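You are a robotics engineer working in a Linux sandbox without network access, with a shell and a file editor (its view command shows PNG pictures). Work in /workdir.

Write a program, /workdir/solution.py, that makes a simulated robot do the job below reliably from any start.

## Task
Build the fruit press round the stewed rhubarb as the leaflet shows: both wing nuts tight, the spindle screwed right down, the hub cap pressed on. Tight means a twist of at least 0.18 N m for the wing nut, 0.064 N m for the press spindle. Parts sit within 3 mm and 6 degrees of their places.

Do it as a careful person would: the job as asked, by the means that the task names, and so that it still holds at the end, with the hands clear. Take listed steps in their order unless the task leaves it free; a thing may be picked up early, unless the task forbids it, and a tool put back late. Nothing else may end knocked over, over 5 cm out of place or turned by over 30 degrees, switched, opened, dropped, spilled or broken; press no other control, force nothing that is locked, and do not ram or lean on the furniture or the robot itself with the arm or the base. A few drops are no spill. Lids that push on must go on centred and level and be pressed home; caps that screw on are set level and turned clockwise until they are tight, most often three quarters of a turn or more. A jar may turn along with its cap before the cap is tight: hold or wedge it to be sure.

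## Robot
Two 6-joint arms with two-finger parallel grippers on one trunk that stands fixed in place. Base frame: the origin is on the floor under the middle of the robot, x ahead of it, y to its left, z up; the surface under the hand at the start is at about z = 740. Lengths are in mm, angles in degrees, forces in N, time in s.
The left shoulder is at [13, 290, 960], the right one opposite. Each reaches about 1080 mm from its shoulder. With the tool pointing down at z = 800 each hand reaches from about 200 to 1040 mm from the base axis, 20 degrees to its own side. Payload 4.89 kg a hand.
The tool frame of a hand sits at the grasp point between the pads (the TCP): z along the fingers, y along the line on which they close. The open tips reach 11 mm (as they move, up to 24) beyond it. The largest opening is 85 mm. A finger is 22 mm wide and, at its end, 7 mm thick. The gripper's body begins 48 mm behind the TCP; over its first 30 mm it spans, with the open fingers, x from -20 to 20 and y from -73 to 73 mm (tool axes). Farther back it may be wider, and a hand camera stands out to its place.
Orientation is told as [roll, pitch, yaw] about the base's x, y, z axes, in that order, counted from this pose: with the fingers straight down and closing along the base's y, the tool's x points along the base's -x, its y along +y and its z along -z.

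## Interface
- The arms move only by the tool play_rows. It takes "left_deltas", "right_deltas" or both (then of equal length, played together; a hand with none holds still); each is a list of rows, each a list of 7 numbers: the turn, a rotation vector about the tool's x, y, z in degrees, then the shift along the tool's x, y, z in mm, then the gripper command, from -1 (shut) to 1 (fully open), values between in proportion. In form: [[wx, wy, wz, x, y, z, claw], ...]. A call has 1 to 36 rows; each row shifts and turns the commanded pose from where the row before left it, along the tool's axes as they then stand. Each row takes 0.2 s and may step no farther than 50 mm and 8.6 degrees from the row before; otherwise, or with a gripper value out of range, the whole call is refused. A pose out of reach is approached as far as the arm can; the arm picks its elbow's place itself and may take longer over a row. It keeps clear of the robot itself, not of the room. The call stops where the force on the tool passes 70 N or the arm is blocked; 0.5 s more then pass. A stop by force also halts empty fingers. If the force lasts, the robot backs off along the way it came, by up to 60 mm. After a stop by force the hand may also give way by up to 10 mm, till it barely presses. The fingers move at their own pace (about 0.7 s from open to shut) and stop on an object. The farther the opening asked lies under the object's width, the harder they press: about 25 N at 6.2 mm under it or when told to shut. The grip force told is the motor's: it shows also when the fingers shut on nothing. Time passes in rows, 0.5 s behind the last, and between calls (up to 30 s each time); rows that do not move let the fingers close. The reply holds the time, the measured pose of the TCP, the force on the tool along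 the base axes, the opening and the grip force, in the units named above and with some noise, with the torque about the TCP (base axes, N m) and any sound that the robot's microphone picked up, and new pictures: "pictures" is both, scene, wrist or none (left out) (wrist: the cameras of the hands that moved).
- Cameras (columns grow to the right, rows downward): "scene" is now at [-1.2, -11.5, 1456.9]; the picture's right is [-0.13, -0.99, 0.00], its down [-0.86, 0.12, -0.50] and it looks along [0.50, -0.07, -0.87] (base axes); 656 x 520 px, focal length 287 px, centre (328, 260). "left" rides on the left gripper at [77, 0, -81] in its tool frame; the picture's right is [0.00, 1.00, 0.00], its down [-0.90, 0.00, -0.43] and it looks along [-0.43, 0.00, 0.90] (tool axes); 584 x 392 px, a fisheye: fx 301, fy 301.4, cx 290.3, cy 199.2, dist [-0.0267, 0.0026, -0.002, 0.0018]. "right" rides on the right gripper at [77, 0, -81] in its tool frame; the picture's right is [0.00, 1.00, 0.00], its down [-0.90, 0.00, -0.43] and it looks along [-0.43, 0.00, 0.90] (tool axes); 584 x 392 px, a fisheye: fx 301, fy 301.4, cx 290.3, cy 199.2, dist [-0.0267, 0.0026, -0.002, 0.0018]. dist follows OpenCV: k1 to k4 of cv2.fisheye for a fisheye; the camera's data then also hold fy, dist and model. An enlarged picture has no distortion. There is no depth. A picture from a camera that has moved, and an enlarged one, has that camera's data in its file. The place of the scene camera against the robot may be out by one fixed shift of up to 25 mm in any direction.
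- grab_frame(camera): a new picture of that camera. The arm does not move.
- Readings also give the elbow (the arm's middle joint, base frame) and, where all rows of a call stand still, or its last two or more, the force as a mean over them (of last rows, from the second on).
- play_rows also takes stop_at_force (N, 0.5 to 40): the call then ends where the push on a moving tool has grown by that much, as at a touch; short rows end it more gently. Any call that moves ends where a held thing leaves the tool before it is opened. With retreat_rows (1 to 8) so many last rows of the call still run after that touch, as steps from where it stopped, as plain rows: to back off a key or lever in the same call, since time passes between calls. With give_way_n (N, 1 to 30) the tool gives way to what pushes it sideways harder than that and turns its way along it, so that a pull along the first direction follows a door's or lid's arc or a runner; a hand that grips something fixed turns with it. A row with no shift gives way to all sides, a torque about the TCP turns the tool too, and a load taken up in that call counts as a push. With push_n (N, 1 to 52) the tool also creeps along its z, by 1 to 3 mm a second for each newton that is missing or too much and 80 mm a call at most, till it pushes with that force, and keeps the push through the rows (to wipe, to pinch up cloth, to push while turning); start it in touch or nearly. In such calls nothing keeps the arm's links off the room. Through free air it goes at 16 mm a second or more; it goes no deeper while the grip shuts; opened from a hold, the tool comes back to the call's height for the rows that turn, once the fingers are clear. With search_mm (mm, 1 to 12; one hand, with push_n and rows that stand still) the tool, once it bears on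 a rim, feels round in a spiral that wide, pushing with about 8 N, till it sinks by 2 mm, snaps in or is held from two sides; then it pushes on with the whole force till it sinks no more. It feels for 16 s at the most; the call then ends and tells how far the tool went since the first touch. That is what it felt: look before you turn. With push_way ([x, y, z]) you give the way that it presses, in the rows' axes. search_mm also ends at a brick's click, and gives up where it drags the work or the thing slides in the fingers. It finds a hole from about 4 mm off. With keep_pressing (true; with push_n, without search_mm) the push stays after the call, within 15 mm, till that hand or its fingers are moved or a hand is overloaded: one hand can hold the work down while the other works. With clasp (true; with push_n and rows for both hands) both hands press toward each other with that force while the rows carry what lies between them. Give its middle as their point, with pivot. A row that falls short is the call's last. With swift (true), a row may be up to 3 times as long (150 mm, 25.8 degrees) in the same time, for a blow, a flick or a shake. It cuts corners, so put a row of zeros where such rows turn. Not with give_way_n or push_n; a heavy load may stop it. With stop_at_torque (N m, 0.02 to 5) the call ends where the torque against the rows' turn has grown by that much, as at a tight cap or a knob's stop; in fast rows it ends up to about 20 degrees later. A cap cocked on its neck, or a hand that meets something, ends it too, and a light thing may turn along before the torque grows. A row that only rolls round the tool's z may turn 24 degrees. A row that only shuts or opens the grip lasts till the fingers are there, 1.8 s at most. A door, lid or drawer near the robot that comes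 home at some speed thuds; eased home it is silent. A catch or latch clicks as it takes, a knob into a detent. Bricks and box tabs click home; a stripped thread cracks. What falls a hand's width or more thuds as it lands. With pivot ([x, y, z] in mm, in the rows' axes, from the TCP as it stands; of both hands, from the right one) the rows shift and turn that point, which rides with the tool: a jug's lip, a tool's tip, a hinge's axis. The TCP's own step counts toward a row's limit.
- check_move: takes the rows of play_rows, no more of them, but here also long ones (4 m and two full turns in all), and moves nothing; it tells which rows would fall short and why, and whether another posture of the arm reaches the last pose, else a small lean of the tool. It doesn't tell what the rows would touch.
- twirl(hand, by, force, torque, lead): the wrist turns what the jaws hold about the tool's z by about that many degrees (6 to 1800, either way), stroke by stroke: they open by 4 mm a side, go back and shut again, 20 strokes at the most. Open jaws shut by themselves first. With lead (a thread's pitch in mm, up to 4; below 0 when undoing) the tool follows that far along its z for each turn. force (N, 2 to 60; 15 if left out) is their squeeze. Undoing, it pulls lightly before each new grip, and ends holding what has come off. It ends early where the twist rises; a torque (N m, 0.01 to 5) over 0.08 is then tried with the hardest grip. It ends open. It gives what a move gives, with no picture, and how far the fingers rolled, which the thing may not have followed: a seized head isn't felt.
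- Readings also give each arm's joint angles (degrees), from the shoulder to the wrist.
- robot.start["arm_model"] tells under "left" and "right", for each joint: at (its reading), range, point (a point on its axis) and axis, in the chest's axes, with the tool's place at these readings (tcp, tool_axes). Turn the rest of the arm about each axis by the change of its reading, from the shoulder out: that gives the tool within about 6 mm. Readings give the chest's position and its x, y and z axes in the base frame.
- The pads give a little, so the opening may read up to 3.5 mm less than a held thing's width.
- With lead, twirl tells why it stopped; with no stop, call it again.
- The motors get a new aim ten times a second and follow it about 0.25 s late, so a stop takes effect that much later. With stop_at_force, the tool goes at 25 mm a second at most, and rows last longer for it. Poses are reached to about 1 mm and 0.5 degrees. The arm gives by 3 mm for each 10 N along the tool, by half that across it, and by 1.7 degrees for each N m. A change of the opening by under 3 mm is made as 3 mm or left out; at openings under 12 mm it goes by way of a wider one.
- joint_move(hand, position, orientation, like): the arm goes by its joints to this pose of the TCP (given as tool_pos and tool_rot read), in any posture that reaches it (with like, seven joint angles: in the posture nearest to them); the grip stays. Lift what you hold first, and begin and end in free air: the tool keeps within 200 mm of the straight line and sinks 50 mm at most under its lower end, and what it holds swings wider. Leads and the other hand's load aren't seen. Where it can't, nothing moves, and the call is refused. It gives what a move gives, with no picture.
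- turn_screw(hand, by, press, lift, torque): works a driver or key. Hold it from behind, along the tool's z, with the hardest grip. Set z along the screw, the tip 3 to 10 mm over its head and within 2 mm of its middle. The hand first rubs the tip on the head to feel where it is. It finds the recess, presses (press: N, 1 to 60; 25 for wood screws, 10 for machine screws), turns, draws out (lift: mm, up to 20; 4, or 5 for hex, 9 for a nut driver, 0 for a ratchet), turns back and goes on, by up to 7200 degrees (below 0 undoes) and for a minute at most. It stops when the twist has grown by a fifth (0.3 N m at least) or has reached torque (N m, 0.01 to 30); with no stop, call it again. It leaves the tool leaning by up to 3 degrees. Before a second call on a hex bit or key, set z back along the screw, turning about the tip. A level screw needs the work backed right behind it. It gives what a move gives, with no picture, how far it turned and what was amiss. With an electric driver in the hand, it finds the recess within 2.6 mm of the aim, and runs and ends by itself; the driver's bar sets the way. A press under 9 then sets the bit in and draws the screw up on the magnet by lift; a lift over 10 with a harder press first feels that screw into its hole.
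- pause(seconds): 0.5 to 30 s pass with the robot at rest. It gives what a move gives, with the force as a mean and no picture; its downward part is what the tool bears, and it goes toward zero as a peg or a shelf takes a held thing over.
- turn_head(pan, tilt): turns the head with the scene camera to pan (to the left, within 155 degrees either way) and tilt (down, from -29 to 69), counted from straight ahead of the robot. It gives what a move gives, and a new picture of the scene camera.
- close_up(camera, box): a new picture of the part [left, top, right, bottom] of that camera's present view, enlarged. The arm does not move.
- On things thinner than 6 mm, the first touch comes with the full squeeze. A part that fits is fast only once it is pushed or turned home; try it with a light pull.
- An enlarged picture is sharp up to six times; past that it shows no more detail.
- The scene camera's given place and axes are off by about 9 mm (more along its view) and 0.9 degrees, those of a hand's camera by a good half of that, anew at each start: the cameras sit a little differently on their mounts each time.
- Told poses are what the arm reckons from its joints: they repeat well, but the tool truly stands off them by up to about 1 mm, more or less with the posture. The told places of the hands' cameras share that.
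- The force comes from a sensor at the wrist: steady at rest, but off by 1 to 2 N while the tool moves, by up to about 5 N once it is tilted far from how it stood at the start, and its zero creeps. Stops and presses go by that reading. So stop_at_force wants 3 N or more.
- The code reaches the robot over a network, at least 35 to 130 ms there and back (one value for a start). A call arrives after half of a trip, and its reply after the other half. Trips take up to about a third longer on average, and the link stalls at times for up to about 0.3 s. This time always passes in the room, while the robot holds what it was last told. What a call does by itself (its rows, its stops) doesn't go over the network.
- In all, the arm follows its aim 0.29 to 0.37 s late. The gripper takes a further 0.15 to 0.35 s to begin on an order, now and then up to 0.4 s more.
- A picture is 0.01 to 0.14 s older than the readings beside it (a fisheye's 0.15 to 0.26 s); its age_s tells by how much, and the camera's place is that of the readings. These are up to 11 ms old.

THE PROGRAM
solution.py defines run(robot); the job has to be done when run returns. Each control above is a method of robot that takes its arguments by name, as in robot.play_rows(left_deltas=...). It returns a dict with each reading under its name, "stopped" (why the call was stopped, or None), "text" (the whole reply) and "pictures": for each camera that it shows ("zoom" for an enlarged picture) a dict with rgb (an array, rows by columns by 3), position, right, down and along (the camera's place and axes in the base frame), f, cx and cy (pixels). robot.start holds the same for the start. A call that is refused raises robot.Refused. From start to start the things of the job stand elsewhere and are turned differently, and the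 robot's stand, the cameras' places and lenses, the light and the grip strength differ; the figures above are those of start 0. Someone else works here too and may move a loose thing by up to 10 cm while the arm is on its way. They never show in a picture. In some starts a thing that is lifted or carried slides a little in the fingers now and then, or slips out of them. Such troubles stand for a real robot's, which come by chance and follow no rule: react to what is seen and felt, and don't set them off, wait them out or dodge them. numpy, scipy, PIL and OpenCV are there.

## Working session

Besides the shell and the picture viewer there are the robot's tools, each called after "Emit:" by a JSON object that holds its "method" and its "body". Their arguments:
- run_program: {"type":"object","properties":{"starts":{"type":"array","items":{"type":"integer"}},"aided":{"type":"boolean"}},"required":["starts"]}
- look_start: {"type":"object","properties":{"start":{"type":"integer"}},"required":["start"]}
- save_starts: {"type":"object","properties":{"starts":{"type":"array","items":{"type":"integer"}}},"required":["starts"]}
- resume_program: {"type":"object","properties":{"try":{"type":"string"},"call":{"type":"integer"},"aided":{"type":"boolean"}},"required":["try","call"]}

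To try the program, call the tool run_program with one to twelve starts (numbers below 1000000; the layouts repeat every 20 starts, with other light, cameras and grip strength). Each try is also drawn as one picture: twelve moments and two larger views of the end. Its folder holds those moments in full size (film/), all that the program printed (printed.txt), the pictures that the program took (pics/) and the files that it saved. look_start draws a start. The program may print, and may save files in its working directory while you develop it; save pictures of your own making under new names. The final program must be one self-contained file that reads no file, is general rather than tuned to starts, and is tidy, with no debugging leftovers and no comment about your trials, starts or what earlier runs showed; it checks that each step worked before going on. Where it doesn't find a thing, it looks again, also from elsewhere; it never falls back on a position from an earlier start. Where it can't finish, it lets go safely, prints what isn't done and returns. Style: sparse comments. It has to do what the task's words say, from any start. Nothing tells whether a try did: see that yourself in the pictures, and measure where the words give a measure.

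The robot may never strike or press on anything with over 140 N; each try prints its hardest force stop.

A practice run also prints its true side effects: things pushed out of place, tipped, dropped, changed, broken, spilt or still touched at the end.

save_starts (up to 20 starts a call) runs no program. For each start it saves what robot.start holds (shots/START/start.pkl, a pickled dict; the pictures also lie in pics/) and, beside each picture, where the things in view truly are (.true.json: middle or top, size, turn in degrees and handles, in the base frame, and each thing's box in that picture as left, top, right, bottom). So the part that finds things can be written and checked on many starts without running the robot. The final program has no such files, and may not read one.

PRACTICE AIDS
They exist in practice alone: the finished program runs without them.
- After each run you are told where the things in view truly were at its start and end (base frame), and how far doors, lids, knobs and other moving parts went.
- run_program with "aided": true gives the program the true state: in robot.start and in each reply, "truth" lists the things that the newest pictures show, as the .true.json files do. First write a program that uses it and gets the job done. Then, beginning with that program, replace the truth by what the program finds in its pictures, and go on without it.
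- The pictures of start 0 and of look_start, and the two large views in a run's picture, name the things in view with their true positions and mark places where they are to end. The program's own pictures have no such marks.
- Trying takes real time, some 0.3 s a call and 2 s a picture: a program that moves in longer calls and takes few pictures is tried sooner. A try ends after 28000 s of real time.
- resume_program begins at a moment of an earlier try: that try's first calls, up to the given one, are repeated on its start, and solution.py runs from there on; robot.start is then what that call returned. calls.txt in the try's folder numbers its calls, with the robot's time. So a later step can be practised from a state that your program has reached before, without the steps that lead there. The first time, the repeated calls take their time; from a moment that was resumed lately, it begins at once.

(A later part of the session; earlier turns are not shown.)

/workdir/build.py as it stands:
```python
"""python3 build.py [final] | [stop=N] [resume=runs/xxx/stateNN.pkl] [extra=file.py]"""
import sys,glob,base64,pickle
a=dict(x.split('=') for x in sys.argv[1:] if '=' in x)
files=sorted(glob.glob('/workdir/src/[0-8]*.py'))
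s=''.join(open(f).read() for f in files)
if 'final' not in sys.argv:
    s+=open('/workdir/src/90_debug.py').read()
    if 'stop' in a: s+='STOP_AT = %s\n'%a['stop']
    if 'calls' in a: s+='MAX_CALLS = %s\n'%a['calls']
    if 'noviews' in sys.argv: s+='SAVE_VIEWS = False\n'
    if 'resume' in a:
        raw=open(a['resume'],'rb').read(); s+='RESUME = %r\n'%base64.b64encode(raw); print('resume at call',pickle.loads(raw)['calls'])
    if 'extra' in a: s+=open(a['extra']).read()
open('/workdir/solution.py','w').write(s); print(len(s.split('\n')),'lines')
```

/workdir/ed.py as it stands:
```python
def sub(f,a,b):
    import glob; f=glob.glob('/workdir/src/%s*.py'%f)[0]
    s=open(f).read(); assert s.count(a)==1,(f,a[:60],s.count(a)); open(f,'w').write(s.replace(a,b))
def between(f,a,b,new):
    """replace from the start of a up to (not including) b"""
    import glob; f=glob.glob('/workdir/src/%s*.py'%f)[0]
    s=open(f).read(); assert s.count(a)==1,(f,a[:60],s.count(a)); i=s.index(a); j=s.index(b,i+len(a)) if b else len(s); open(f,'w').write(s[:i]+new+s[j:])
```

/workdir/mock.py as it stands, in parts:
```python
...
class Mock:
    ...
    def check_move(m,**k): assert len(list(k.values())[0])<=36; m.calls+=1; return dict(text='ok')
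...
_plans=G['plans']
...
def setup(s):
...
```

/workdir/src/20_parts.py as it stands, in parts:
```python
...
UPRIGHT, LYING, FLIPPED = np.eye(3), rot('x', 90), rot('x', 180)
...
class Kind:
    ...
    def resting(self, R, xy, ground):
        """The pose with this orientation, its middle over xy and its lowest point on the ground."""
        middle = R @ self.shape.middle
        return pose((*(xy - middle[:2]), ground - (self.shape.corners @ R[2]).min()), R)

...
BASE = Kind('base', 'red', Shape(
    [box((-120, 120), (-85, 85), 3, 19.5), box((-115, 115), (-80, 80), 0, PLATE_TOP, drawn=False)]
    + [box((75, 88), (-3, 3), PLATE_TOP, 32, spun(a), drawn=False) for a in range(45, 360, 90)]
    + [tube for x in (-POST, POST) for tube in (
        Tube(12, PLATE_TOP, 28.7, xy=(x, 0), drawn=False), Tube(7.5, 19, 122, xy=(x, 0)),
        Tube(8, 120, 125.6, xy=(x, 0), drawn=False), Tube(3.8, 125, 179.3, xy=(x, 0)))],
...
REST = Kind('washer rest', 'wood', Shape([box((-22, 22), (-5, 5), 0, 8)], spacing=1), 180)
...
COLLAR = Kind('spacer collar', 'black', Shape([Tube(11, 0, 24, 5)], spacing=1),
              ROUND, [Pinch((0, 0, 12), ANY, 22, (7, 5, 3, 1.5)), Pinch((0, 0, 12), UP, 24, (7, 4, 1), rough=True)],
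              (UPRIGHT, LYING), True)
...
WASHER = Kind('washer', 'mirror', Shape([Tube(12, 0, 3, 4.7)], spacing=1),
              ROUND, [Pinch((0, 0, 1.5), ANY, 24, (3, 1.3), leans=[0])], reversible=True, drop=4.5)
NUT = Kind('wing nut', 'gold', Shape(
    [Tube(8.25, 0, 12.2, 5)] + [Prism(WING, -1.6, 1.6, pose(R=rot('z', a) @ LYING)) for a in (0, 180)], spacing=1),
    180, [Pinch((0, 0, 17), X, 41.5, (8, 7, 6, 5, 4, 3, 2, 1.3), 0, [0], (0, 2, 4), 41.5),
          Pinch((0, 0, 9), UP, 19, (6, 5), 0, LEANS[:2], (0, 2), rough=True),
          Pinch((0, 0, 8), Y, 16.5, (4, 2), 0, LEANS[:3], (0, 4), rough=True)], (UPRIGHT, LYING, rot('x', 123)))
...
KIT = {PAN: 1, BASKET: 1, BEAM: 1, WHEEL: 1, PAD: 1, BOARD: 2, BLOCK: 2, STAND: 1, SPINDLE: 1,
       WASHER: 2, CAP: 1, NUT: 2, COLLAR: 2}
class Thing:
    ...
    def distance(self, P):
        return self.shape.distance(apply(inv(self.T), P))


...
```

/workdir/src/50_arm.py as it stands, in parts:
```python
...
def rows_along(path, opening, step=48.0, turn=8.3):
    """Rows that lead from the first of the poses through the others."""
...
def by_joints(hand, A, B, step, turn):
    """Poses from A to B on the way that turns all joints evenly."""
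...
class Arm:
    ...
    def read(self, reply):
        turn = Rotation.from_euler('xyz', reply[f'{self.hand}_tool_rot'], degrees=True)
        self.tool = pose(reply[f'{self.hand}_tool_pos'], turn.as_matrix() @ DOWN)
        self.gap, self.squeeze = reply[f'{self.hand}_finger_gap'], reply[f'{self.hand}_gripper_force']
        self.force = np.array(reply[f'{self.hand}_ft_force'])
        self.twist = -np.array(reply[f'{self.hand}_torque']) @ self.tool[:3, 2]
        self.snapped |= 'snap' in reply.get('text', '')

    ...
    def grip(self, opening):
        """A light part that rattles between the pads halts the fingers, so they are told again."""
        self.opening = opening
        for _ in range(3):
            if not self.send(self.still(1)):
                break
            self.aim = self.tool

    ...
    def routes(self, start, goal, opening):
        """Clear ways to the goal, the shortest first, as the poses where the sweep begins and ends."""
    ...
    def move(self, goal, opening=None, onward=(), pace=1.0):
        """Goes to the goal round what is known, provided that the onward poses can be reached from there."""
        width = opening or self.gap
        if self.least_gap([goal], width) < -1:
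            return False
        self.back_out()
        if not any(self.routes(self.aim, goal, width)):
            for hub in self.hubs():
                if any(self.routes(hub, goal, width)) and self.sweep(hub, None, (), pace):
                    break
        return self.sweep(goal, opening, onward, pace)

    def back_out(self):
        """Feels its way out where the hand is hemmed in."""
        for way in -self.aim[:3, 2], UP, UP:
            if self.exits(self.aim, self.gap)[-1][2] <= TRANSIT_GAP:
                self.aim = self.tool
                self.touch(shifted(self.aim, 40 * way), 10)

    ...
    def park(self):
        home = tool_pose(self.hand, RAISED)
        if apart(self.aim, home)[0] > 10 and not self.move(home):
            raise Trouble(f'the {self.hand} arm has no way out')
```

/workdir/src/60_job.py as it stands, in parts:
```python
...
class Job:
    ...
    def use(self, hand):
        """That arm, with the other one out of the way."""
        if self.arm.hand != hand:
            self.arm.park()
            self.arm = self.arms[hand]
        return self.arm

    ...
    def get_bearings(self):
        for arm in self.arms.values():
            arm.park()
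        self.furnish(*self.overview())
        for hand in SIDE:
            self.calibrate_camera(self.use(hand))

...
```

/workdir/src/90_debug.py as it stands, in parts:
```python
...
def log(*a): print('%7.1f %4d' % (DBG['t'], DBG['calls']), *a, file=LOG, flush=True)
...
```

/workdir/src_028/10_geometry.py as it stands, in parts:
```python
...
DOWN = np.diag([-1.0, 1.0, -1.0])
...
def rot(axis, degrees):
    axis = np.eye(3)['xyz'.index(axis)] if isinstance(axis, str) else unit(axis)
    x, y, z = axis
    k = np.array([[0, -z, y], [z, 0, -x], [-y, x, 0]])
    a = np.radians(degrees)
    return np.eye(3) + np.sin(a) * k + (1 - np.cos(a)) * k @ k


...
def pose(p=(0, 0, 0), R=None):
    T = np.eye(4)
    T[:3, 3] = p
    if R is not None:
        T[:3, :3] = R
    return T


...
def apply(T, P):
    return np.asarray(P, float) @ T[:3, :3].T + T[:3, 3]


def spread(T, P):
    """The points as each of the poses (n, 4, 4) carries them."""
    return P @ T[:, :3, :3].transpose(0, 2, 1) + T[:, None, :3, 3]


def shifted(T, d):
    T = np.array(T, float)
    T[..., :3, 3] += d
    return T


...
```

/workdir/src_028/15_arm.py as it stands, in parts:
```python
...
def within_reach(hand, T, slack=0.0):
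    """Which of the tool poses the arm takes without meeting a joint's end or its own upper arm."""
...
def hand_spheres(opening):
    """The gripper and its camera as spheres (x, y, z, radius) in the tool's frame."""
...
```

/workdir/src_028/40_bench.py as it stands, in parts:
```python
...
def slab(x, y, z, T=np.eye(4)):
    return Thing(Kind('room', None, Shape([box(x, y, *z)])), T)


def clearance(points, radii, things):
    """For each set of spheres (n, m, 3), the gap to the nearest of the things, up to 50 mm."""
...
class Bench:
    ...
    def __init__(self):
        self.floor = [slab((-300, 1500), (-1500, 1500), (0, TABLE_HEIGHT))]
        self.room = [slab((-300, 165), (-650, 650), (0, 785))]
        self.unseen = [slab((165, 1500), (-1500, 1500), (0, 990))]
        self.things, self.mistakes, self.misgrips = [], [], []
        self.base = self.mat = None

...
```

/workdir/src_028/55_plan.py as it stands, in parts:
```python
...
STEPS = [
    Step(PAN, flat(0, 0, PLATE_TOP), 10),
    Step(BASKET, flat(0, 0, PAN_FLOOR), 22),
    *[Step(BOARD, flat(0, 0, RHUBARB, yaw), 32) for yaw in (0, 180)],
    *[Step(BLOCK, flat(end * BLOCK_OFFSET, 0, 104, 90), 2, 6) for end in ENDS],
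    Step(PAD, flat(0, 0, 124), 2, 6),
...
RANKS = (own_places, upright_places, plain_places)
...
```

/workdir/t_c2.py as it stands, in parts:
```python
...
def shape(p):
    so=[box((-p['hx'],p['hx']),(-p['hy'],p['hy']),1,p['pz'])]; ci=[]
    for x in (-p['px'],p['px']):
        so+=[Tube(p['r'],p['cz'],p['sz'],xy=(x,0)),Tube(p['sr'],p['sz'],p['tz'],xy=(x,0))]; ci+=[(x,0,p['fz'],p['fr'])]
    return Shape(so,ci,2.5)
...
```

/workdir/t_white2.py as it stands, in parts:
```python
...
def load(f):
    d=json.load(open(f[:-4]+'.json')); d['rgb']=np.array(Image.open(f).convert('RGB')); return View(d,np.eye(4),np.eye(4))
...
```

View /workdir/runs/034_start1042/film.png

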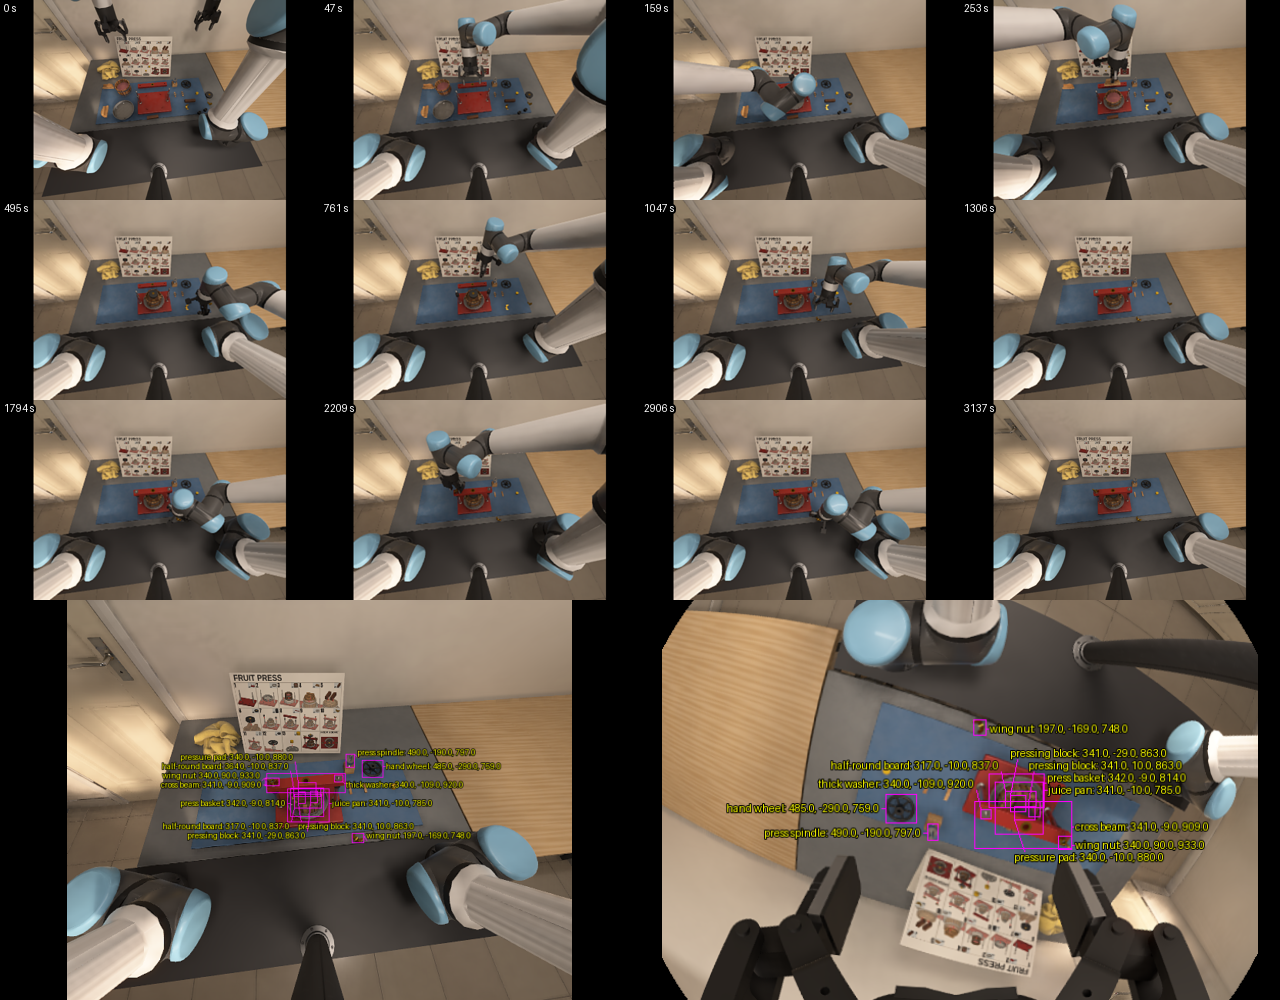

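```bash
cd /workdir && sed -n 1,189p src/20_parts.py; cat x_park.py | head -30
```

```text
# ---------------------------------------------------------------- the parts, as measured on the kit

TABLE_HEIGHT, MAT_THICKNESS, TABLE_MARGIN = 740.0, 9.0, 40.0
PLATE_TOP, PAN_FLOOR, RHUBARB, SHOULDER, STUD_TOP = 24.0, 28.0, 73.0, 126.0, 181.5
POST, BLOCK_OFFSET = 100.0, 20.0
UPRIGHT, LYING, FLIPPED = np.eye(3), rot('x', 90), rot('x', 180)
ROUND = 0


def arc(radius, angles):
    return radius * np.c_[np.cos(np.radians(angles)), np.sin(np.radians(angles))]


def spun(degrees):
    return pose(R=rot('z', degrees))


def level_ways(headings):
    return np.c_[arc(1, headings), np.zeros(len(headings))]


ANY = level_ways(range(0, 180, 15))
LEANS = (0, 12, 24, 36, 48, 60)


class Pinch:
    """A place for the pads: its middle, the lines on which they may close, and how deep the tips go.

    The pads may lean and stand aside by the amounts given. On a part that lies askew they reach
    deeper, to both ends of the span. A rough pinch serves only to move the part to a better place.
    """

    def __init__(self, middle, ways, width, depths, cost=0, leans=LEANS, asides=(0, 4, 7), span=0, rough=False):
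        self.middle, self.ways = np.array(middle, float), np.vstack([ways, np.negative(ways)])
        self.width, self.depths, self.cost, self.span, self.rough = width, depths, cost, span, rough
        self.leans, self.asides = ({*values, *np.negative(values)} for values in (leans, asides))


class Kind:
    """A sort of part. period: its symmetry about z; rests: how it may be found lying; drop: how far it may fall."""

    def __init__(self, name, colour, shape, period=ROUND, pinches=(), rests=(UPRIGHT,), reversible=False, drop=2.5):
        self.name, self.colour, self.shape, self.period = name, colour, shape, period
        self.pinches, self.rests, self.reversible, self.drop = pinches, rests, reversible, drop
        self.small = shape.reach < 28

    def resting(self, R, xy, ground):
        """The pose with this orientation, its middle over xy and its lowest point on the ground."""
        middle = R @ self.shape.middle
        return pose((*(xy - middle[:2]), ground - (self.shape.corners @ R[2]).min()), R)

    def turns(self, rest, step):
        """The orientations that look different while it lies that way."""
        span = self.period if abs(rest[2, 2]) > 0.9 else 180 if self.reversible else 360
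        n = max(1, int(np.ceil(span / step)))
        return [rot('z', span * i / n) @ rest for i in range(n)]

    def tumbles(self, step):
        """Orientations all round, about that many degrees apart."""
        for tilt in range(step, 91 if self.reversible else 181, step):
            n = max(1, round(360 * np.sin(np.radians(tilt)) / step))
            for i, roll in itertools.product(range(n), range(0, self.period or 1, step)):
                yield rot('z', 360 * i / n) @ rot('x', tilt) @ rot('z', roll)

    def flipped(self, T):
        return T @ turned(np.eye(4), 180, self.shape.middle, 'x')

    def likenesses(self, T, step=15):
        """The poses in which the part looks as it does at T."""
        ways = [T, self.flipped(T)] if self.reversible else [T]
        return np.array([way @ spun(a) for way in ways for a in range(0, 360, self.period or step)])


def wall_pinches(radius, z, width, depth, step):
    ways = level_ways(range(0, 360, step))
    return [Pinch(radius * way + z * UP, way, width, [depth], 0, (0, 12), [0]) for way in ways]


def bar_pinches(y, z, width, offset):
    plain = [Pinch((x, y, z), Y, width, (7, 5, 3, 1), abs(x), asides=[0]) for x in (0, -offset, offset)]
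    return plain + [Pinch((0, y, z + 3), Y, width, [3], 30, LEANS[2:], [7])]


WING = [(7.5, 1.3), (15.4, 4.1), (20.8, 13.1), (20, 21.6), (14.6, 21.7), (7.5, 11.4)]

MAT = Kind('mat', 'blue', Shape([box((-410.4, 410.4), (-163.8, 163.8), -MAT_THICKNESS, 0)], spacing=6), 180)
LEAFLET = Kind('leaflet', 'grey', Shape([box((-219, 219), (0, 310), -2, 0, pose(R=rot('x', 53)))], spacing=6), 360)
EASEL = Kind('room round the leaflet', None, Shape(
    [Prism([(-16, 0), (260, 0), (200, 260), (178, 260)], -234, 234, pose(R=rot('z', 90) @ LYING))]))
BASE = Kind('base', 'red', Shape(
    [box((-120, 120), (-85, 85), 3, 19.5), box((-115, 115), (-80, 80), 0, PLATE_TOP, drawn=False)]
    + [box((75, 88), (-3, 3), PLATE_TOP, 32, spun(a), drawn=False) for a in range(45, 360, 90)]
    + [tube for x in (-POST, POST) for tube in (
        Tube(12, PLATE_TOP, 28.7, xy=(x, 0), drawn=False), Tube(7.5, 19, 122, xy=(x, 0)),
        Tube(8, 120, 125.6, xy=(x, 0), drawn=False), Tube(3.8, 125, 179.3, xy=(x, 0)))],
    [(x, 0, z, r) for x in (-POST, POST) for z, r in ((28.7, 12), (125.6, 8))], 2.5), 180)
STAND = Kind('spindle stand', 'wood', Shape([box((-20, 20), (-20, 20), 0, 32)], [(0, 0, 32, 7.7)]), 90)
REST = Kind('washer rest', 'wood', Shape([box((-22, 22), (-5, 5), 0, 8)], spacing=1), 180)
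PAN = Kind('juice pan', 'grey', Shape(
    [Tube(74.3, 0, 24, 71), Tube(71, 0, 4, drawn=False)]
    + [box((56.5, 60), (-3.5, 3.5), 4, 10, spun(a)) for a in range(0, 360, 60)], spacing=2),
    60, wall_pinches(72.6, 16, 4, 8, 30))
BASKET = Kind('basket', 'warm', Shape(
    [box((48.5, 55.2), (-6.7, 6.7), 0, 75, spun(a)) for a in range(0, 360, 20)]
    + [Tube(48.5, 0, 45, drawn=False)], spacing=4), 20, wall_pinches(51.8, 62, 6.5, 11, 20))
BOARD = Kind('half-round board', 'wood', Shape(
    [Prism(arc(46, np.linspace(1.3, 178.7, 13)), 0, 12), box((-32.7, 32.7), (13, 27), 12, 31)], spacing=2),
    360, bar_pinches(20, 23, 14, 12))
BLOCK = Kind('pressing block', 'brown', Shape([box((-40, 40), (-10, 10), 0, 20)]),
             180, bar_pinches(0, 11, 20, 15))
PAD = Kind('pressure pad', 'black', Shape([Tube(29, 0, 14, marks=[(8, 14)])]),
           ROUND, [Pinch((0, 0, 7), ANY, 58, (4.5, 3, 1.5))])
COLLAR = Kind('spacer collar', 'black', Shape([Tube(11, 0, 24, 5)], spacing=1),
              ROUND, [Pinch((0, 0, 12), ANY, 22, (7, 5, 3, 1.5)), Pinch((0, 0, 12), UP, 24, (7, 4, 1), rough=True)],
              (UPRIGHT, LYING), True)
BEAM = Kind('cross beam', 'red', Shape(
    [box((-118, 118), (-17, 17), 0, 20)],
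    [(0, 0, 20, 13), (0, 0, 20, 7), (POST, 0, 20, 4.7), (-POST, 0, 20, 4.7)], 2),
    180, bar_pinches(0, 11, 34, 15))
WASHER = Kind('washer', 'mirror', Shape([Tube(12, 0, 3, 4.7)], spacing=1),
              ROUND, [Pinch((0, 0, 1.5), ANY, 24, (3, 1.3), leans=[0])], reversible=True, drop=4.5)
NUT = Kind('wing nut', 'gold', Shape(
    [Tube(8.25, 0, 12.2, 5)] + [Prism(WING, -1.6, 1.6, pose(R=rot('z', a) @ LYING)) for a in (0, 180)], spacing=1),
    180, [Pinch((0, 0, 17), X, 41.5, (8, 7, 6, 5, 4, 3, 2, 1.3), 0, [0], (0, 2, 4), 41.5),
          Pinch((0, 0, 9), UP, 19, (6, 5), 0, LEANS[:2], (0, 2), rough=True),
          Pinch((0, 0, 8), Y, 16.5, (4, 2), 0, LEANS[:3], (0, 4), rough=True)], (UPRIGHT, LYING, rot('x', 123)))
SPINDLE = Kind('spindle', 'mirror', Shape(
    [Tube(3.9, 0, 14.5), Tube(5.3, 14.5, 49.6), Tube(15.1, 49.6, 65.8), Tube(4.9, 65.8, 94.8)], spacing=1),
    ROUND, [Pinch((0, 0, 58), ANY, 30, (7, 5, 3), asides=(0, 4)),
            Pinch((0, 0, 35), ANY, 13, (6, 4), 20, (0, 24), (0, 4), rough=True),
            Pinch((0, 0, 80), ANY, 10, (6, 4), 40, (0, 24), (0, 4), rough=True)], (UPRIGHT, LYING))
WHEEL = Kind('hand wheel', 'black', Shape(
    [Tube(13, 0, 21.7, 5.3), Ring(37.8, 4.9, 4.7)]
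    + [box((13, 33.2), (-2.75, 2.75), 2.3, 7.6, spun(a)) for a in range(0, 360, 60)]),
    60, [Pinch((0, 0, 16), ANY, 26, (5, 3.5), leans=LEANS[:3])])
CAP = Kind('hub cap', 'gold', Shape([Tube(11, 0, 13.4)], spacing=1),
           ROUND, [Pinch((0, 0, 7), ANY, 22, (4.5, 3, 1.5)), Pinch((0, 0, 6.7), UP, 13.4, (7, 4, 1), rough=True)],
           (UPRIGHT, LYING, FLIPPED))
CAP_MOUTH = Shape([Tube(11, 0, 13.4, drawn=False)], [(0, 0, 0, 5.1)], 1)
KIT = {PAN: 1, BASKET: 1, BEAM: 1, WHEEL: 1, PAD: 1, BOARD: 2, BLOCK: 2, STAND: 1, SPINDLE: 1,
       WASHER: 2, CAP: 1, NUT: 2, COLLAR: 2}


class Thing:
    def __init__(self, kind, T):
        self.kind, self.shape, self.T = kind, kind.shape, T
        self.fitted = False
        self.misses = 0

    @property
    def middle(self):
        return apply(self.T, self.shape.middle)

    @property
    def top(self):
        return apply(self.T, self.shape.corners)[:, 2].max()

    @property
    def bottom(self):
        return apply(self.T, self.shape.corners)[:, 2].min()

    def distance(self, P):
        return self.shape.distance(apply(inv(self.T), P))


def reach_of_tips(opening):
    """How far the finger tips stand beyond the TCP: they swing forward as they shut."""
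    return np.sqrt(57.5 ** 2 - (opening / 2 - 5.5) ** 2) - 33


def finger_outline(opening):
    """One finger as convex polygons in the tool's y and z, each with its half width."""
    y, z = opening / 2, reach_of_tips(opening)
    knuckle = (55 + opening / 12, -63 - opening / 3.5)
    return [([(y, z), (y, z - 38), (y + 7, z - 38), (y + 7, z)], 11),
            ([(y + 7, z - 12.5), (y + 7, z - 40), (y + 19, z - 40), (y + 15.5, z - 20), (y + 12.5, z - 12.5)], 8),
            ([(y + 7, z - 18), (y + 7, z - 50), (y + 32, z - 52), (y + 14, z - 34)], 13.5),
            ([(y + 2, z - 40), (6, -80), (knuckle[0] + 7, knuckle[1] - 8), (knuckle[0] + 7, knuckle[1] + 4),
              (y + 32, z - 48)], 19.5)]


@functools.lru_cache(None)
def fingers(opening):
    side_view = np.array([[0.0, 0, 1], [1, 0, 0], [0, 1, 0]])
    solids = [Prism(polygon, -half, half, pose(R=rot('z', a) @ side_view))
              for a in (0, 180) for polygon, half in finger_outline(opening)]
    return Shape(solids + [box((-20, 20), (-30, 30), -80, -48), Tube(38, -150, -70)])
def assemble(self):
    L, R = self.arms['left'], self.arms['right']
    raw = self.robot.r
    for pan in (-130, 130):
        p = raw.turn_head(pan=pan, tilt=25)['pictures']['scene']; cv2.imwrite('room%d.jpg' % pan, p['rgb'][..., ::-1])
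    raw.turn_head(pan=-7, tilt=60)
    L.park(); R.park()
    def probe():
        for x in (200, 226, 260, 300):
            line = ''
            for y in (-260, -300, -340, -370, -400, -430, -460):
                T = pose((x, y, 777), rot('z', 90) @ DOWN)
                if not within_reach('left', T[None])[0]: T = pose((x, y, 777), rot('z', -90) @ DOWN)
                top = shifted(T, 90 * UP)
                if not within_reach('left', np.array([T, top])).all(): line += ' -'; continue
                rows = rows_along([L.aim, *by_joints('left', L.aim, top, 120, 30), T], L.opening, 1e4, 1e4)
                t = raw.check_move(left_deltas=np.array(rows, float).tolist())['text']
                line += ' ' + ('o' if 'short' not in t else 'A' if 'other arm' in t else 'B' if 'body' in t else '?')
            log('  x', x, line)
    log('parked'); probe()
    for q in (-85, 0, 95), (-105, -15, 100), (-30, -20, 75), (0, -20, 70), (20, -25, 70), (40, -25, 60):
        goal = tool_pose('right', (*q, q[1] + q[2], 90, 0))
        try: ok = R.move(goal)
        except Trouble as e: ok = str(e)
        log('PARK', q, ok, ps(goal), ps(R.tool), DBG['reply'].get('right_joint angles'))
        probe()
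    R.park()
    raise SystemExit
Job.assemble = assemble
```

```bash
cd /workdir && cat > x_body.py <<'E'
def build(self):
    self.get_bearings()
    raw = self.robot.r
    R = self.use('right'); R.park()
    def ok(T, claw_opening):
        top = shifted(T, (120, 0, 60))
        if not within_reach('right', np.array([top]), 20).all(): return None
        rows = rows_along([R.aim, *by_joints('right', R.aim, top, 120, 30), T], claw_opening, 1e4, 1e4)
        t = raw.check_move(right_deltas=np.array(rows, float).tolist())['text']
        return 'short' not in t
    def least_x(Rm, z, claw_opening, y=-60):
        lo, hi = 120, 312
        if not ok(pose((hi, y, z), Rm), claw_opening): return None
        for _ in range(6):
            m = (lo + hi) / 2
            if ok(pose((m, y, z), Rm), claw_opening): hi = m
            else: lo = m
        return hi
    for actual in 85, 20:
        R.grip(actual)
        for c in 85, 20:
            log('X actual', actual, 'claw', c, [(yaw, least_x(rot('z', yaw) @ DOWN, 768, c)) for yaw in (0, 45, 90, 135, 180)])
    for z in 755, 780, 795, 810, 830:
        log('X z', z, [(yaw, least_x(rot('z', yaw) @ DOWN, z, 20)) for yaw in (90, 180)])
    for lean in -12, -24, -36, -48:
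        log('X lean', lean, [(yaw, least_x(rot('y', -lean) @ rot('z', yaw) @ DOWN, 765, 20)) for yaw in (90, 180)])
    R.grip(49)
    log('X actual 49', [(yaw, least_x(rot('z', yaw) @ DOWN, 768, 49)) for yaw in (0, 45, 90, 135, 180)])
    raise SystemExit
Job.build = build
E
python3 build.py noviews extra=x_body.py calls=200
```

```text
2256 lines
```

Emit:
{"method": "run_program", "body": {"starts": [1042]}}

```text
start 1042: the program ran to its end; ended at 98 s after 345 calls; force stops 0; side effects: none; picture: runs/035_start1042/film.png
truly, at the start (base frame, mm): juice pan middle [300.0, 209.0, 761.0], turned -173.0 degrees; press basket middle [480.0, 215.0, 786.0], turned -90.0 degrees; half-round board middle [305.0, 349.0, 764.0], turned 0.0 degrees; pressing block middle [227.0, 9.0, 759.0], turned 3.0 degrees; spacer collar middle [224.0, -323.0, 761.0], turned -37.0 degrees; thick washer middle [395.0, -180.0, 758.0], turned -90.0 degrees; half-round board middle [529.0, 346.0, 764.0], turned -93.0 degrees; pressing block middle [326.0, -281.0, 759.0], turned 178.0 degrees; spacer collar middle [240.0, -373.0, 761.0], turned -123.0 degrees; thick washer middle [395.0, -240.0, 758.0], turned -90.0 degrees; pressure pad middle [367.0, -451.0, 747.0], turned 0.0 degrees; cross beam middle [500.0, -10.0, 759.0], turned -90.0 degrees; hand wheel middle [485.0, -290.0, 759.0], turned -90.0 degrees; wing nut middle [279.0, -248.0, 757.0], turned -12.0 degrees; wing nut middle [292.0, -431.0, 748.0], turned 78.0 degrees; press spindle middle [490.0, -190.0, 797.0], turned -90.0 degrees
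truly, at the end (base frame, mm): juice pan middle [300.0, 209.0, 761.0], turned -173.0 degrees; press basket middle [480.0, 215.0, 786.0], turned -90.0 degrees; half-round board middle [305.0, 349.0, 764.0], turned 0.0 degrees; pressing block middle [227.0, 9.0, 759.0], turned 3.0 degrees; spacer collar middle [224.0, -323.0, 761.0], turned -37.0 degrees; thick washer middle [395.0, -180.0, 758.0], turned -90.0 degrees; half-round board middle [529.0, 346.0, 764.0], turned -93.0 degrees; pressing block middle [326.0, -281.0, 759.0], turned 178.0 degrees; spacer collar middle [240.0, -373.0, 761.0], turned -123.0 degrees; thick washer middle [395.0, -240.0, 758.0], turned -90.0 degrees; pressure pad middle [367.0, -451.0, 747.0], turned 0.0 degrees; cross beam middle [500.0, -10.0, 759.0], turned -90.0 degrees; hand wheel middle [485.0, -290.0, 759.0], turned -90.0 degrees; wing nut middle [279.0, -248.0, 757.0], turned -12.0 degrees; wing nut middle [292.0, -431.0, 748.0], turned 78.0 degrees; press spindle middle [490.0, -190.0, 797.0], turned -90.0 degrees
```

```bash
cd /workdir && grep " X " runs/035_start1042/log.txt; tail -3 runs/035_start1042/log.txt
```

```text
   68.5   42 X actual 85 claw 85 [(0, 174.0), (45, 210.0), (90, 225.0), (135, 210.0), (180, 174.0)]
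   68.5   42 X actual 85 claw 20 [(0, 174.0), (45, 210.0), (90, 225.0), (135, 210.0), (180, 174.0)]
   76.3   43 X actual 20 claw 85 [(0, 177.0), (45, 201.0), (90, 207.0), (135, 201.0), (180, 177.0)]
   76.3   43 X actual 20 claw 20 [(0, 177.0), (45, 201.0), (90, 207.0), (135, 201.0), (180, 177.0)]
   76.3   43 X z 755 [(90, 213.0), (180, 180.0)]
   76.3   43 X z 780 [(90, 195.0), (180, 174.0)]
   76.3   43 X z 795 [(90, 186.0), (180, 174.0)]
   76.3   43 X z 810 [(90, 186.0), (180, 174.0)]
   76.3   43 X z 830 [(90, 123.0), (180, 123.0)]
   76.3   43 X lean -12 [(90, 198.0), (180, 177.0)]
   76.3   43 X lean -24 [(90, 189.0), (180, 183.0)]
   76.3   43 X lean -36 [(90, 189.0), (180, 186.0)]
   76.3   43 X lean -48 [(90, 189.0), (180, 186.0)]
   94.4   44 X actual 49 [(0, 177.0), (45, 210.0), (90, 219.0), (135, 210.0), (180, 177.0)]
   94.4   44      . r 1 {} [150.3, -245.3, 1417.3] [0.1, 0.0, 20.0] F [0.3, 0.6, 0.4] T [-0.08, 0.04, -0.01] gap 48.7 0.0  
   94.4   44 X actual 49 [(0, 177.0), (45, 210.0), (90, 219.0), (135, 210.0), (180, 177.0)]
   94.4   44 END done 0 wall 102 cpu 7
```

```bash
cd /workdir && cat dev.py | head -30; cat t_state.py | head -30; cat > t_body3.py <<'E'
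import glob
exec(''.join(open(f).read() for f in sorted(glob.glob('src/[0-8]*.py'))))
data=[]
for op,row in (85,[(0, 174.0), (45, 210.0), (90, 225.0), (135, 210.0), (180, 174.0)]),(20,[(0, 177.0), (45, 201.0), (90, 207.0), (135, 201.0), (180, 177.0)]),(49,[(0, 177.0), (45, 210.0), (90, 219.0), (135, 210.0), (180, 177.0)]):
    data+=[(op,768,0,y,x) for y,x in row]
for z,a,b in (755,213,180),(780,195,174),(795,186,174),(810,186,174),(830,123,123): data+=[(20,z,0,90,a),(20,z,0,180,b)]
for l,a,b in (-12,198,177),(-24,189,183),(-36,189,186),(-48,189,186): data+=[(20,765,l,90,a),(20,765,l,180,b)]
def least(op,z,l,yaw,sx,sz):
    xs=np.arange(123,300.0)
    T=np.array([pose((x,-60,z),rot('y',-l)@rot('z',yaw)@DOWN) for x in xs]); h=hand_spheres(op)
    g=clearance(spread(T,h[:,:3]),h[:,3],[slab((-300,sx),(-650,650),(0,sz))])
    return xs[np.argmax(g>1.5)]
print('meas',[int(d[4]) for d in data])
for sx,sz in (165,785),(165,795),(165,800),(163,795),(163,800),(163,805):
    print(sx,sz,[int(least(*d[:4],sx,sz)-d[4]+1) for d in data])
E
OMP_NUM_THREADS=1 python3 t_body3.py
```

```text
import glob,pickle,sys,os
import numpy as np, cv2
np.set_printoptions(precision=2,suppress=True,linewidth=170)
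def load(*names):
    g={}
    for f in sorted(glob.glob('/workdir/src/[0-9]*.py')):
        if not names or any(os.path.basename(f).startswith(n) for n in names): exec(compile(open(f).read(),f,'exec'),g)
    return g
def overlay(view,items,color=(0,255,0)):
    im=view.rgb[...,::-1].copy()
    for shape,T in items:
        _,uv,_,_=view.outline(shape,T)
        for u in uv: cv2.circle(im,(int(round(u[0]*8)),int(round(u[1]*8))),6,color,-1,cv2.LINE_AA,3)
    return im
def sheet(ims,path,cols=3,w=500):
    ims=[cv2.resize(i,(w,int(i.shape[0]*w/i.shape[1])),interpolation=cv2.INTER_AREA) for i in ims]
    h=max(i.shape[0] for i in ims); ims=[np.pad(i,((0,h-i.shape[0]),(0,0),(0,0))) for i in ims]
    while len(ims)%cols: ims.append(np.zeros_like(ims[0]))
    cv2.imwrite(path,np.vstack([np.hstack(ims[i:i+cols]) for i in range(0,len(ims),cols)]))
from mock import *
for d in sorted(glob.glob('runs/%s_start*'%sys.argv[1])):
    s=int(d.split('start')[1]); L=open(d+'/log.txt').read()
    if not os.path.exists(d+'/state00.pkl'): print(s,'NO STATE',L[-300:]); continue
    S=pickle.load(open(d+'/state00.pkl','rb')); tr=truth(s); w=[t for t in tr if 'washer' in t['name']]
    B=np.array([w[0]['centre'][0]-55,max(t['centre'][1] for t in w)+170,749.]); kinds={k.name:k for k in [*KIT,BASE]}
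    th=[Thing(kinds[n],T) for n,T,f in S['things']]; bad=[]
    for k,n in KIT.items():
        got=[t for t in th if t.kind is k]
        if len(got)<n: bad.append('%s missing'%k.name)
        for t in got:
            c=[np.linalg.norm(t.middle-x['centre']) for x in tr if NAME[x['name']] is k]
            if c and min(c)>6: bad.append('%s off %.0f at %s'%(k.name,min(c),t.middle.round()))
    st=[t for t in th if t.kind is STAND]; cap=[t for t in th if t.kind is CAP]
    print(s,[(S['arms'][h][1][:3,3]-B).round(1).tolist() for h in SIDE],'stand',(st[0].T[:3,3]-B).round() if st else None,'cap',(cap[0].T[:3,3]-B).round() if cap else None,'%.0f'%tilt_of(cap[0].T) if cap else '',bad,L.count('TROUBLE'),L.count('check:'),L.split('\n')[-2][-20:])
meas [174, 210, 225, 210, 174, 177, 201, 207, 201, 177, 177, 210, 219, 210, 177, 213, 180, 195, 174, 186, 174, 186, 174, 123, 123, 198, 177, 189, 183, 189, 186, 189, 186]
165 785 [8, 5, 2, 5, 8, 5, -3, -6, -3, 5, 5, -2, -3, -2, 5, -3, 2, -1, 8, 5, 5, -1, 5, 1, 1, -1, 7, 4, 5, 7, 5, 8, 7]
165 795 [8, 11, 9, 11, 8, 5, 3, 3, 3, 5, 5, 5, 6, 5, 5, 11, 10, 6, 8, 8, 8, -1, 5, 1, 1, 6, 7, 7, 5, 7, 5, 8, 7]
165 800 [8, 17, 18, 17, 8, 5, 3, 3, 3, 5, 5, 5, 6, 5, 5, 11, 10, 15, 8, 8, 8, 5, 5, 1, 1, 6, 7, 7, 5, 7, 5, 8, 7]
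163 795 [6, 9, 7, 9, 6, 3, 1, 1, 1, 3, 3, 3, 4, 3, 3, 9, 8, 4, 6, 6, 6, -3, 3, 1, 1, 4, 5, 5, 3, 5, 3, 6, 5]
163 800 [6, 15, 16, 15, 6, 3, 1, 1, 1, 3, 3, 3, 4, 3, 3, 9, 8, 13, 6, 6, 6, 3, 3, 1, 1, 4, 5, 5, 3, 5, 3, 6, 5]
163 805 [6, 15, 16, 15, 6, 11, 14, 15, 14, 11, 3, 3, 4, 3, 3, 9, 8, 13, 6, 13, 6, 5, 3, 60, 54, 4, 5, 5, 3, 5, 3, 6, 5]
```

```bash
cd /workdir && cp -r src src_034 && python3 - <<'E'
from ed import *
sub('40',"slab((-300, 165), (-650, 650), (0, 785))]","slab((-300, 163), (-650, 650), (0, 795))]")
sub('40',"slab((165, 1500), (-1500, 1500), (0, 990))]","slab((163, 1500), (-1500, 1500), (0, 990))]")
sub('50',"""        self.back_out()
        if not any(self.routes(self.aim, goal, width)):""","""        self.back_out()
        if opening and opening < self.opening:
            self.grip(opening)
        if not any(self.routes(self.aim, goal, width)):""")
E
ls runs/034_start1042/v*.pkl | wc -l; cat t_plan.py | head -30; cat t_nudge.py | head -30; sed -n 1,60p mock.py
```

```text
292
from mock import *
def why(job,kind,only=False):
    b=job.bench
    for th in b.all_of(kind):
        P=apply(th.T,th.shape.cloud); g={h:grasps(arm,th) for h,arm in job.arms.items()}
        if only and any(x.lean==0 and not x.pinch.rough for _,x in g['right']): continue
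        print(' ',kind.name.split()[-1],th.middle.round(),'tilt %.0f yaw %.0f bottom %.1f'%(tilt_of(th.T),yaw_of(th.T),th.bottom),'mat %.0f'%b.mat.distance(P).min() if th.bottom<745 else '',[(o.kind.name.split()[-1],round(o.distance(P).min())) for o in b.others(th)+b.room if o.distance(P).min()<20],
              {h[0]:sorted({(int(x.lean),'r'*x.pinch.rough) for _,x in v})[:5] for h,v in g.items()})
if __name__=='__main__':
  for s in range(20):
    m,job=setup(s); print(s,end='')
    b=job.bench; order=[st.kind for st in STEPS]; k=G[sys.argv[1]]
    b.things=[t for t in b.things if t.kind not in order[:order.index(k)]]
    why(job,k,True)
from mock import *
tiles=[]
for s in map(int,sys.argv[1:]):
    m,job=setup(s); b=job.bench; arm=job.arms['right']
    for t in b.all_of(NUT):
        if t.bottom>745: continue
        for o in list(b.things):
            if o.kind not in (NUT,BASE,STAND,REST,SPINDLE,WHEEL,CAP): b.things.remove(o)
        loc=apply(inv(b.mat.T),t.middle); print(s,t.middle.round(),'tilt %.0f roll %.0f'%(tilt_of(t.T),np.degrees(np.arcsin(t.T[2,0]))),'mat-local',loc.round(),'span %.0f'%np.linalg.norm((t.middle-arm_base('right'))[:2]))
        print('   costs',{a:[int(min(shove_cost(b,t,l*level_ways([a])[0]),9999)) for l in (30,55,85)] for a in range(0,360,20) if np.isfinite(shove_cost(b,t,30*level_ways([a])[0])) or np.isfinite(shove_cost(b,t,85*level_ways([a])[0]))})
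        sh=shoves(arm,t); print('   shoves',[((e-st)[:2,3].round().tolist(),round(180-tilt_of(st)),round(st[2,3])) for st,e in sh[:3]])
        im=np.full((400,400,3),255,np.uint8); px=lambda P:np.c_[200-(P[:,1]-t.middle[1])*1.3,200-(P[:,0]-t.middle[0])*1.3].round().astype(np.int32)
        cv2.fillConvexPoly(im,cv2.convexHull(px(apply(b.mat.T,MAT.shape.corners))),(230,200,170))
        for o in b.things+b.room[:1]:
            for so in o.shape.solids: cv2.polylines(im,[cv2.convexHull(px(apply(o.T,so.corners)))],True,(0,0,0),1)
        for st,e in sh[:2]: cv2.arrowedLine(im,tuple(px(st[None,:3,3])[0].tolist()),tuple(px(e[None,:3,3])[0].tolist()),(0,0,255),1)
        cv2.circle(im,tuple(px(arm_base('right')[None])[0].tolist()),int(276*1.3),(0,150,0),1); cv2.putText(im,str(s),(5,20),0,.7,(0,0,0),2); cv2.rectangle(im,(0,0),(399,399),(0,0,0)); tiles.append(im)
while len(tiles)%4: tiles.append(np.zeros_like(tiles[0]))
cv2.imwrite('pics/m.png',np.vstack([np.hstack(tiles[i:i+4]) for i in range(0,len(tiles),4)]))
from dev import *
import json,time
G=load('10','15','20','30','35','36','40','50','55','60'); globals().update(G)
NAME={'cross beam':BEAM,'half-round board':BOARD,'pressing block':BLOCK,'pressure pad':PAD,'spacer collar':COLLAR,'thick washer':WASHER,'juice pan':PAN,'press basket':BASKET,'hand wheel':WHEEL,'press spindle':SPINDLE,'wing nut':NUT}
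def truth(s):
    th={}
    for c in ('scene','left','right'):
        for t in json.load(open(f'/workdir/shots/{s%20}/pics/000_{c}.true.json'))['things']: th[(t['name'],tuple(t['centre']))]=t
    return list(th.values())
class Refused(Exception): pass
class Mock:
    Refused=Refused
    def __init__(m,s):
        m.start=pickle.load(open(f'shots/{s}/start.pkl','rb')); m.t=0; m.calls=0; m.gap={h:85 for h in SIDE}
        m.T={h:pose(m.start[h+'_tool_pos'],Rotation.from_euler('xyz',m.start[h+'_tool_rot'],degrees=True).as_matrix()@DOWN) for h in SIDE}
    def reply(m,stopped=None):
        r=dict(stopped=stopped,text='')
        for h in SIDE:
            r[h+'_tool_pos']=m.T[h][:3,3].copy(); r[h+'_tool_rot']=Rotation.from_matrix(m.T[h][:3,:3]@DOWN).as_euler('xyz',degrees=True)
            r[h+'_finger_gap']=m.gap[h]; r[h+'_gripper_force']=25; r[h+'_ft_force']=[0,0,-10]; r[h+'_torque']=[0,0,0]
        return r
    def play_rows(m,**k):
        h=[x for x in k if x.endswith('deltas')][0][:-7]; rows=np.array(k[h+'_deltas']); assert len(rows)<=36
        for r in rows:
            assert np.linalg.norm(r[3:6])<=50 and (np.linalg.norm(r[:3])<=8.6 or (abs(r[2])<=24 and not r[[0,1,3,4,5]].any())),r
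            m.T[h]=m.T[h]@pose(r[3:6],from_rotvec(r[:3])); m.gap[h]=(r[6]+1)*42.5 if r[6]>-1 else m.job.arms[h].width
            if not within_reach(h,m.T[h][None],5)[0]: print('   out of reach',m.T[h][:3,3],solve_arm(h,m.T[h][None])[0])
        m.t+=0.2*len(rows)+0.6; m.calls+=1; return m.reply()
    def check_move(m,**k): assert len(list(k.values())[0])<=36; m.calls+=1; return dict(text='ok')
    def pause(m,seconds): m.t+=seconds; return m.reply()
def touch(self,T,force,step=4):
    short=self.beyond if self.held else 0
    if not self.held and self.gaps(T[None],self.gap,self.bench.floor)[0]<-1: short=4
    self.glide(shifted(T,-short*unit(T[:3,3]-self.aim[:3,3])),step); return short
Arm.touch=touch; Arm.look=lambda s,p,size:type('V',(),{})()
def inspect(self,thing):
    self.close_looks(thing); t=tilt_of(thing.T)
    if not thing.fitted and thing.bottom<760 and getattr(thing,'put',0) and thing.kind is not SPINDLE:
        R=rot('z',yaw_of(thing.T)) if t<40 else thing.T[:3,:3] if t>110 else rot('z',heading(thing.T[:3,2])+90)@LYING
        thing.T=thing.kind.resting(R,thing.middle[:2],749)
    if thing.kind.reversible and thing.T[2,2]<-0.5: thing.T=thing.kind.flipped(thing.T)
    return 1
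Job.inspect=inspect; Job.last_look=lambda s,t:None; Job.check_hold=lambda s:None
_turn=Job.turn
Job.turn=lambda s,thing,thread,*a,**k:_turn(s,thing,thread,*a,**k) or thing.T[2,3]<749+thread.seat
Job.tighten=lambda *a:True; Job.follow_base=lambda *a:None; Job.survey=lambda s:print(' SURVEY',end='')
_lower=Job.lower
def lower(s,place,T):
    s.arm.held.put=1; s.arm.beyond=max(0,place.beyond)
    if not place.step or tilt_of(T)<175: print(' [%s->%s tilt %.0f]'%(s.arm.held.kind.name.split()[-1],'own' if place.step else T[:2,3].round(),180-tilt_of(T)),end='')
    _lower(s,place,T)
Job.lower=lower
_plans=G['plans']
def plans(arms,thing,step,ranks):
    for arm,g in _plans(arms,thing,step,ranks):
        if g.lean or g.pinch.rough or arm is not arms[0] or g.aside: print(' (%s %s l%d d%.1f a%d%s)'%(thing.kind.name.split()[-1],arm.hand[0],g.lean,g.depth,g.aside,' rough' if g.pinch.rough else ''),end='')
        yield arm,g
G['plans']=plans
_rec=Job.recover
def rec(s): print(' TROUBLE',sys.exc_info()[1],end=';'); _rec(s)
```

```bash
cd /workdir && sed -n 60,90p mock.py; cat > t_strip.py <<'E'
from mock import *
import mock
m,job=setup(2); b=job.bench
V=pickle.load(open('runs/034_start1042/v0698.pkl','rb')) if os.path.exists('runs/034_start1042/v0698.pkl') else None
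S=pickle.load(open('runs/034_start1042/state12.pkl','rb')); kinds={k.name:k for k in [*KIT,BASE,REST]}
b.things=[b.base]
for n,T,f in S['things'][1:]:
    if kinds[n] is not NUT: b.things.append(Thing(kinds[n],T)); b.things[-1].fitted=f
for kind,rest,step in (NUT,LYING,STEPS[12]),(COLLAR,LYING,STEPS[7]),(WASHER,UPRIGHT,STEPS[10]):
  for x in 190,197,204:
    line=''
    for yaw in range(0,360,30) if kind is NUT else range(0,180,30) if kind is COLLAR else [0]:
        t=Thing(kind,kind.resting(rot('z',yaw+14)@rest,np.array([x,-169.]),740)); b.things.append(t)
        if b.mat.distance(apply(t.T,t.shape.cloud)).min()<-0.5: line+=' -'
        else:
            p=next(_plans(job.both,t,None,RANKS[1:]),None) if 0 else next(mock._plans(job.both,t,None,RANKS[1:]),None)
            line+=' %s%d%s'%(p[0].hand[0],p[1].lean,'r'*p[1].pinch.rough) if p else ' NO'
        b.things.pop()
    print(kind.name,x,line,flush=True)
E
OMP_NUM_THREADS=1 timeout 550 python3 t_strip.py
```

```text
def rec(s): print(' TROUBLE',sys.exc_info()[1],end=';'); _rec(s)
Job.recover=rec
_nudge=Job.nudge
def nudge(s,t):
    p=t.middle; r=_nudge(s,t); print(' NUDGE',r,(t.middle-p)[:2].round(),'tilt %.0f'%(180-tilt_of(s.arm.aim)),end=''); return r
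Job.nudge=nudge
KINDS={k.name:k for k in [*KIT,BASE,REST]}
def setup(s):
    m=Mock(s); job=m.job=Job(m); tr=truth(s); b=job.bench; S=pickle.load(open('states/%d.pkl'%s,'rb')); B=S['things'][0][1]; B[2,3]=749; M=flat(*S['mat'][:2,3],749,yaw_of(S['mat']))
    for a in job.arms.values(): a.park(); a.base=B
    job.furnish(B,M,S['room'][1]); b.unseen=[]
    for n,T,_ in S['things'][1:]:
        th=Thing(KINDS[n],T); c=[np.array(t['centre']) for t in tr if NAME[t['name']] is th.kind]
        if c: d=min(c,key=lambda p:np.linalg.norm(p-th.middle))-th.middle; th.T=shifted(T,d+(0,0,0.4))
        if th.kind in (REST,STAND,CAP): th.T=shifted(th.T,(b.ground(th.middle[:2])-th.bottom)*UP)
        if th.bottom<745 and th.kind in (NUT,COLLAR):
            loc=apply(inv(M),th.middle); k=int(np.argmax(np.abs(loc[:2])-(410.4,163.8))); w=M[:3,k]*np.sign(loc[k])
            while b.mat.distance(apply(th.T,th.shape.cloud)).min()<0: th.T=shifted(th.T,0.5*w)
        if any(o.kind is th.kind and np.linalg.norm(o.middle-th.middle)<8 for o in b.things):
            far=max(c,key=lambda p:np.linalg.norm(p-th.middle)); th.T=th.kind.resting(UPRIGHT if far[2] in (761,752) or far[2]>760.6 else LYING,np.array(far[:2],float),b.ground(np.array(far[:2],float)))
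        if th.kind is CAP and s==12: th.T=CAP.resting(FLIPPED,th.middle[:2],749)
        th.T=b.seated(th); b.things.append(th)
    return m,job
if __name__=='__main__':
  for s in map(int,sys.argv[1:]):
    t0=time.time(); m,job=setup(s); print(s,end='')
    try: job.assemble(); job.leave()
    except Trouble as e: print('FAILED',e)
    print('\n   done',job.done,'sim %.0f calls %d cpu %.0f'%(m.t,m.calls,time.time()-t0),flush=True)
wing nut 190  l0r NO l0 l0 NO l0r l0r NO NO NO NO l0r
wing nut 197  l0r l-12r l0 l0 l12r l0r l0r l-12r l0 l0 l12r l0r
wing nut 204  - - NO NO - - - NO l0 l0 NO -
spacer collar 190  l12r l24 l12 l12 l-24 l12r
spacer collar 197  l0r l24 l0 l0 l-12 l0r
spacer collar 204  l0r NO l0 l0 NO l0r
washer 190  l0
washer 197  l0
washer 204  l0
```

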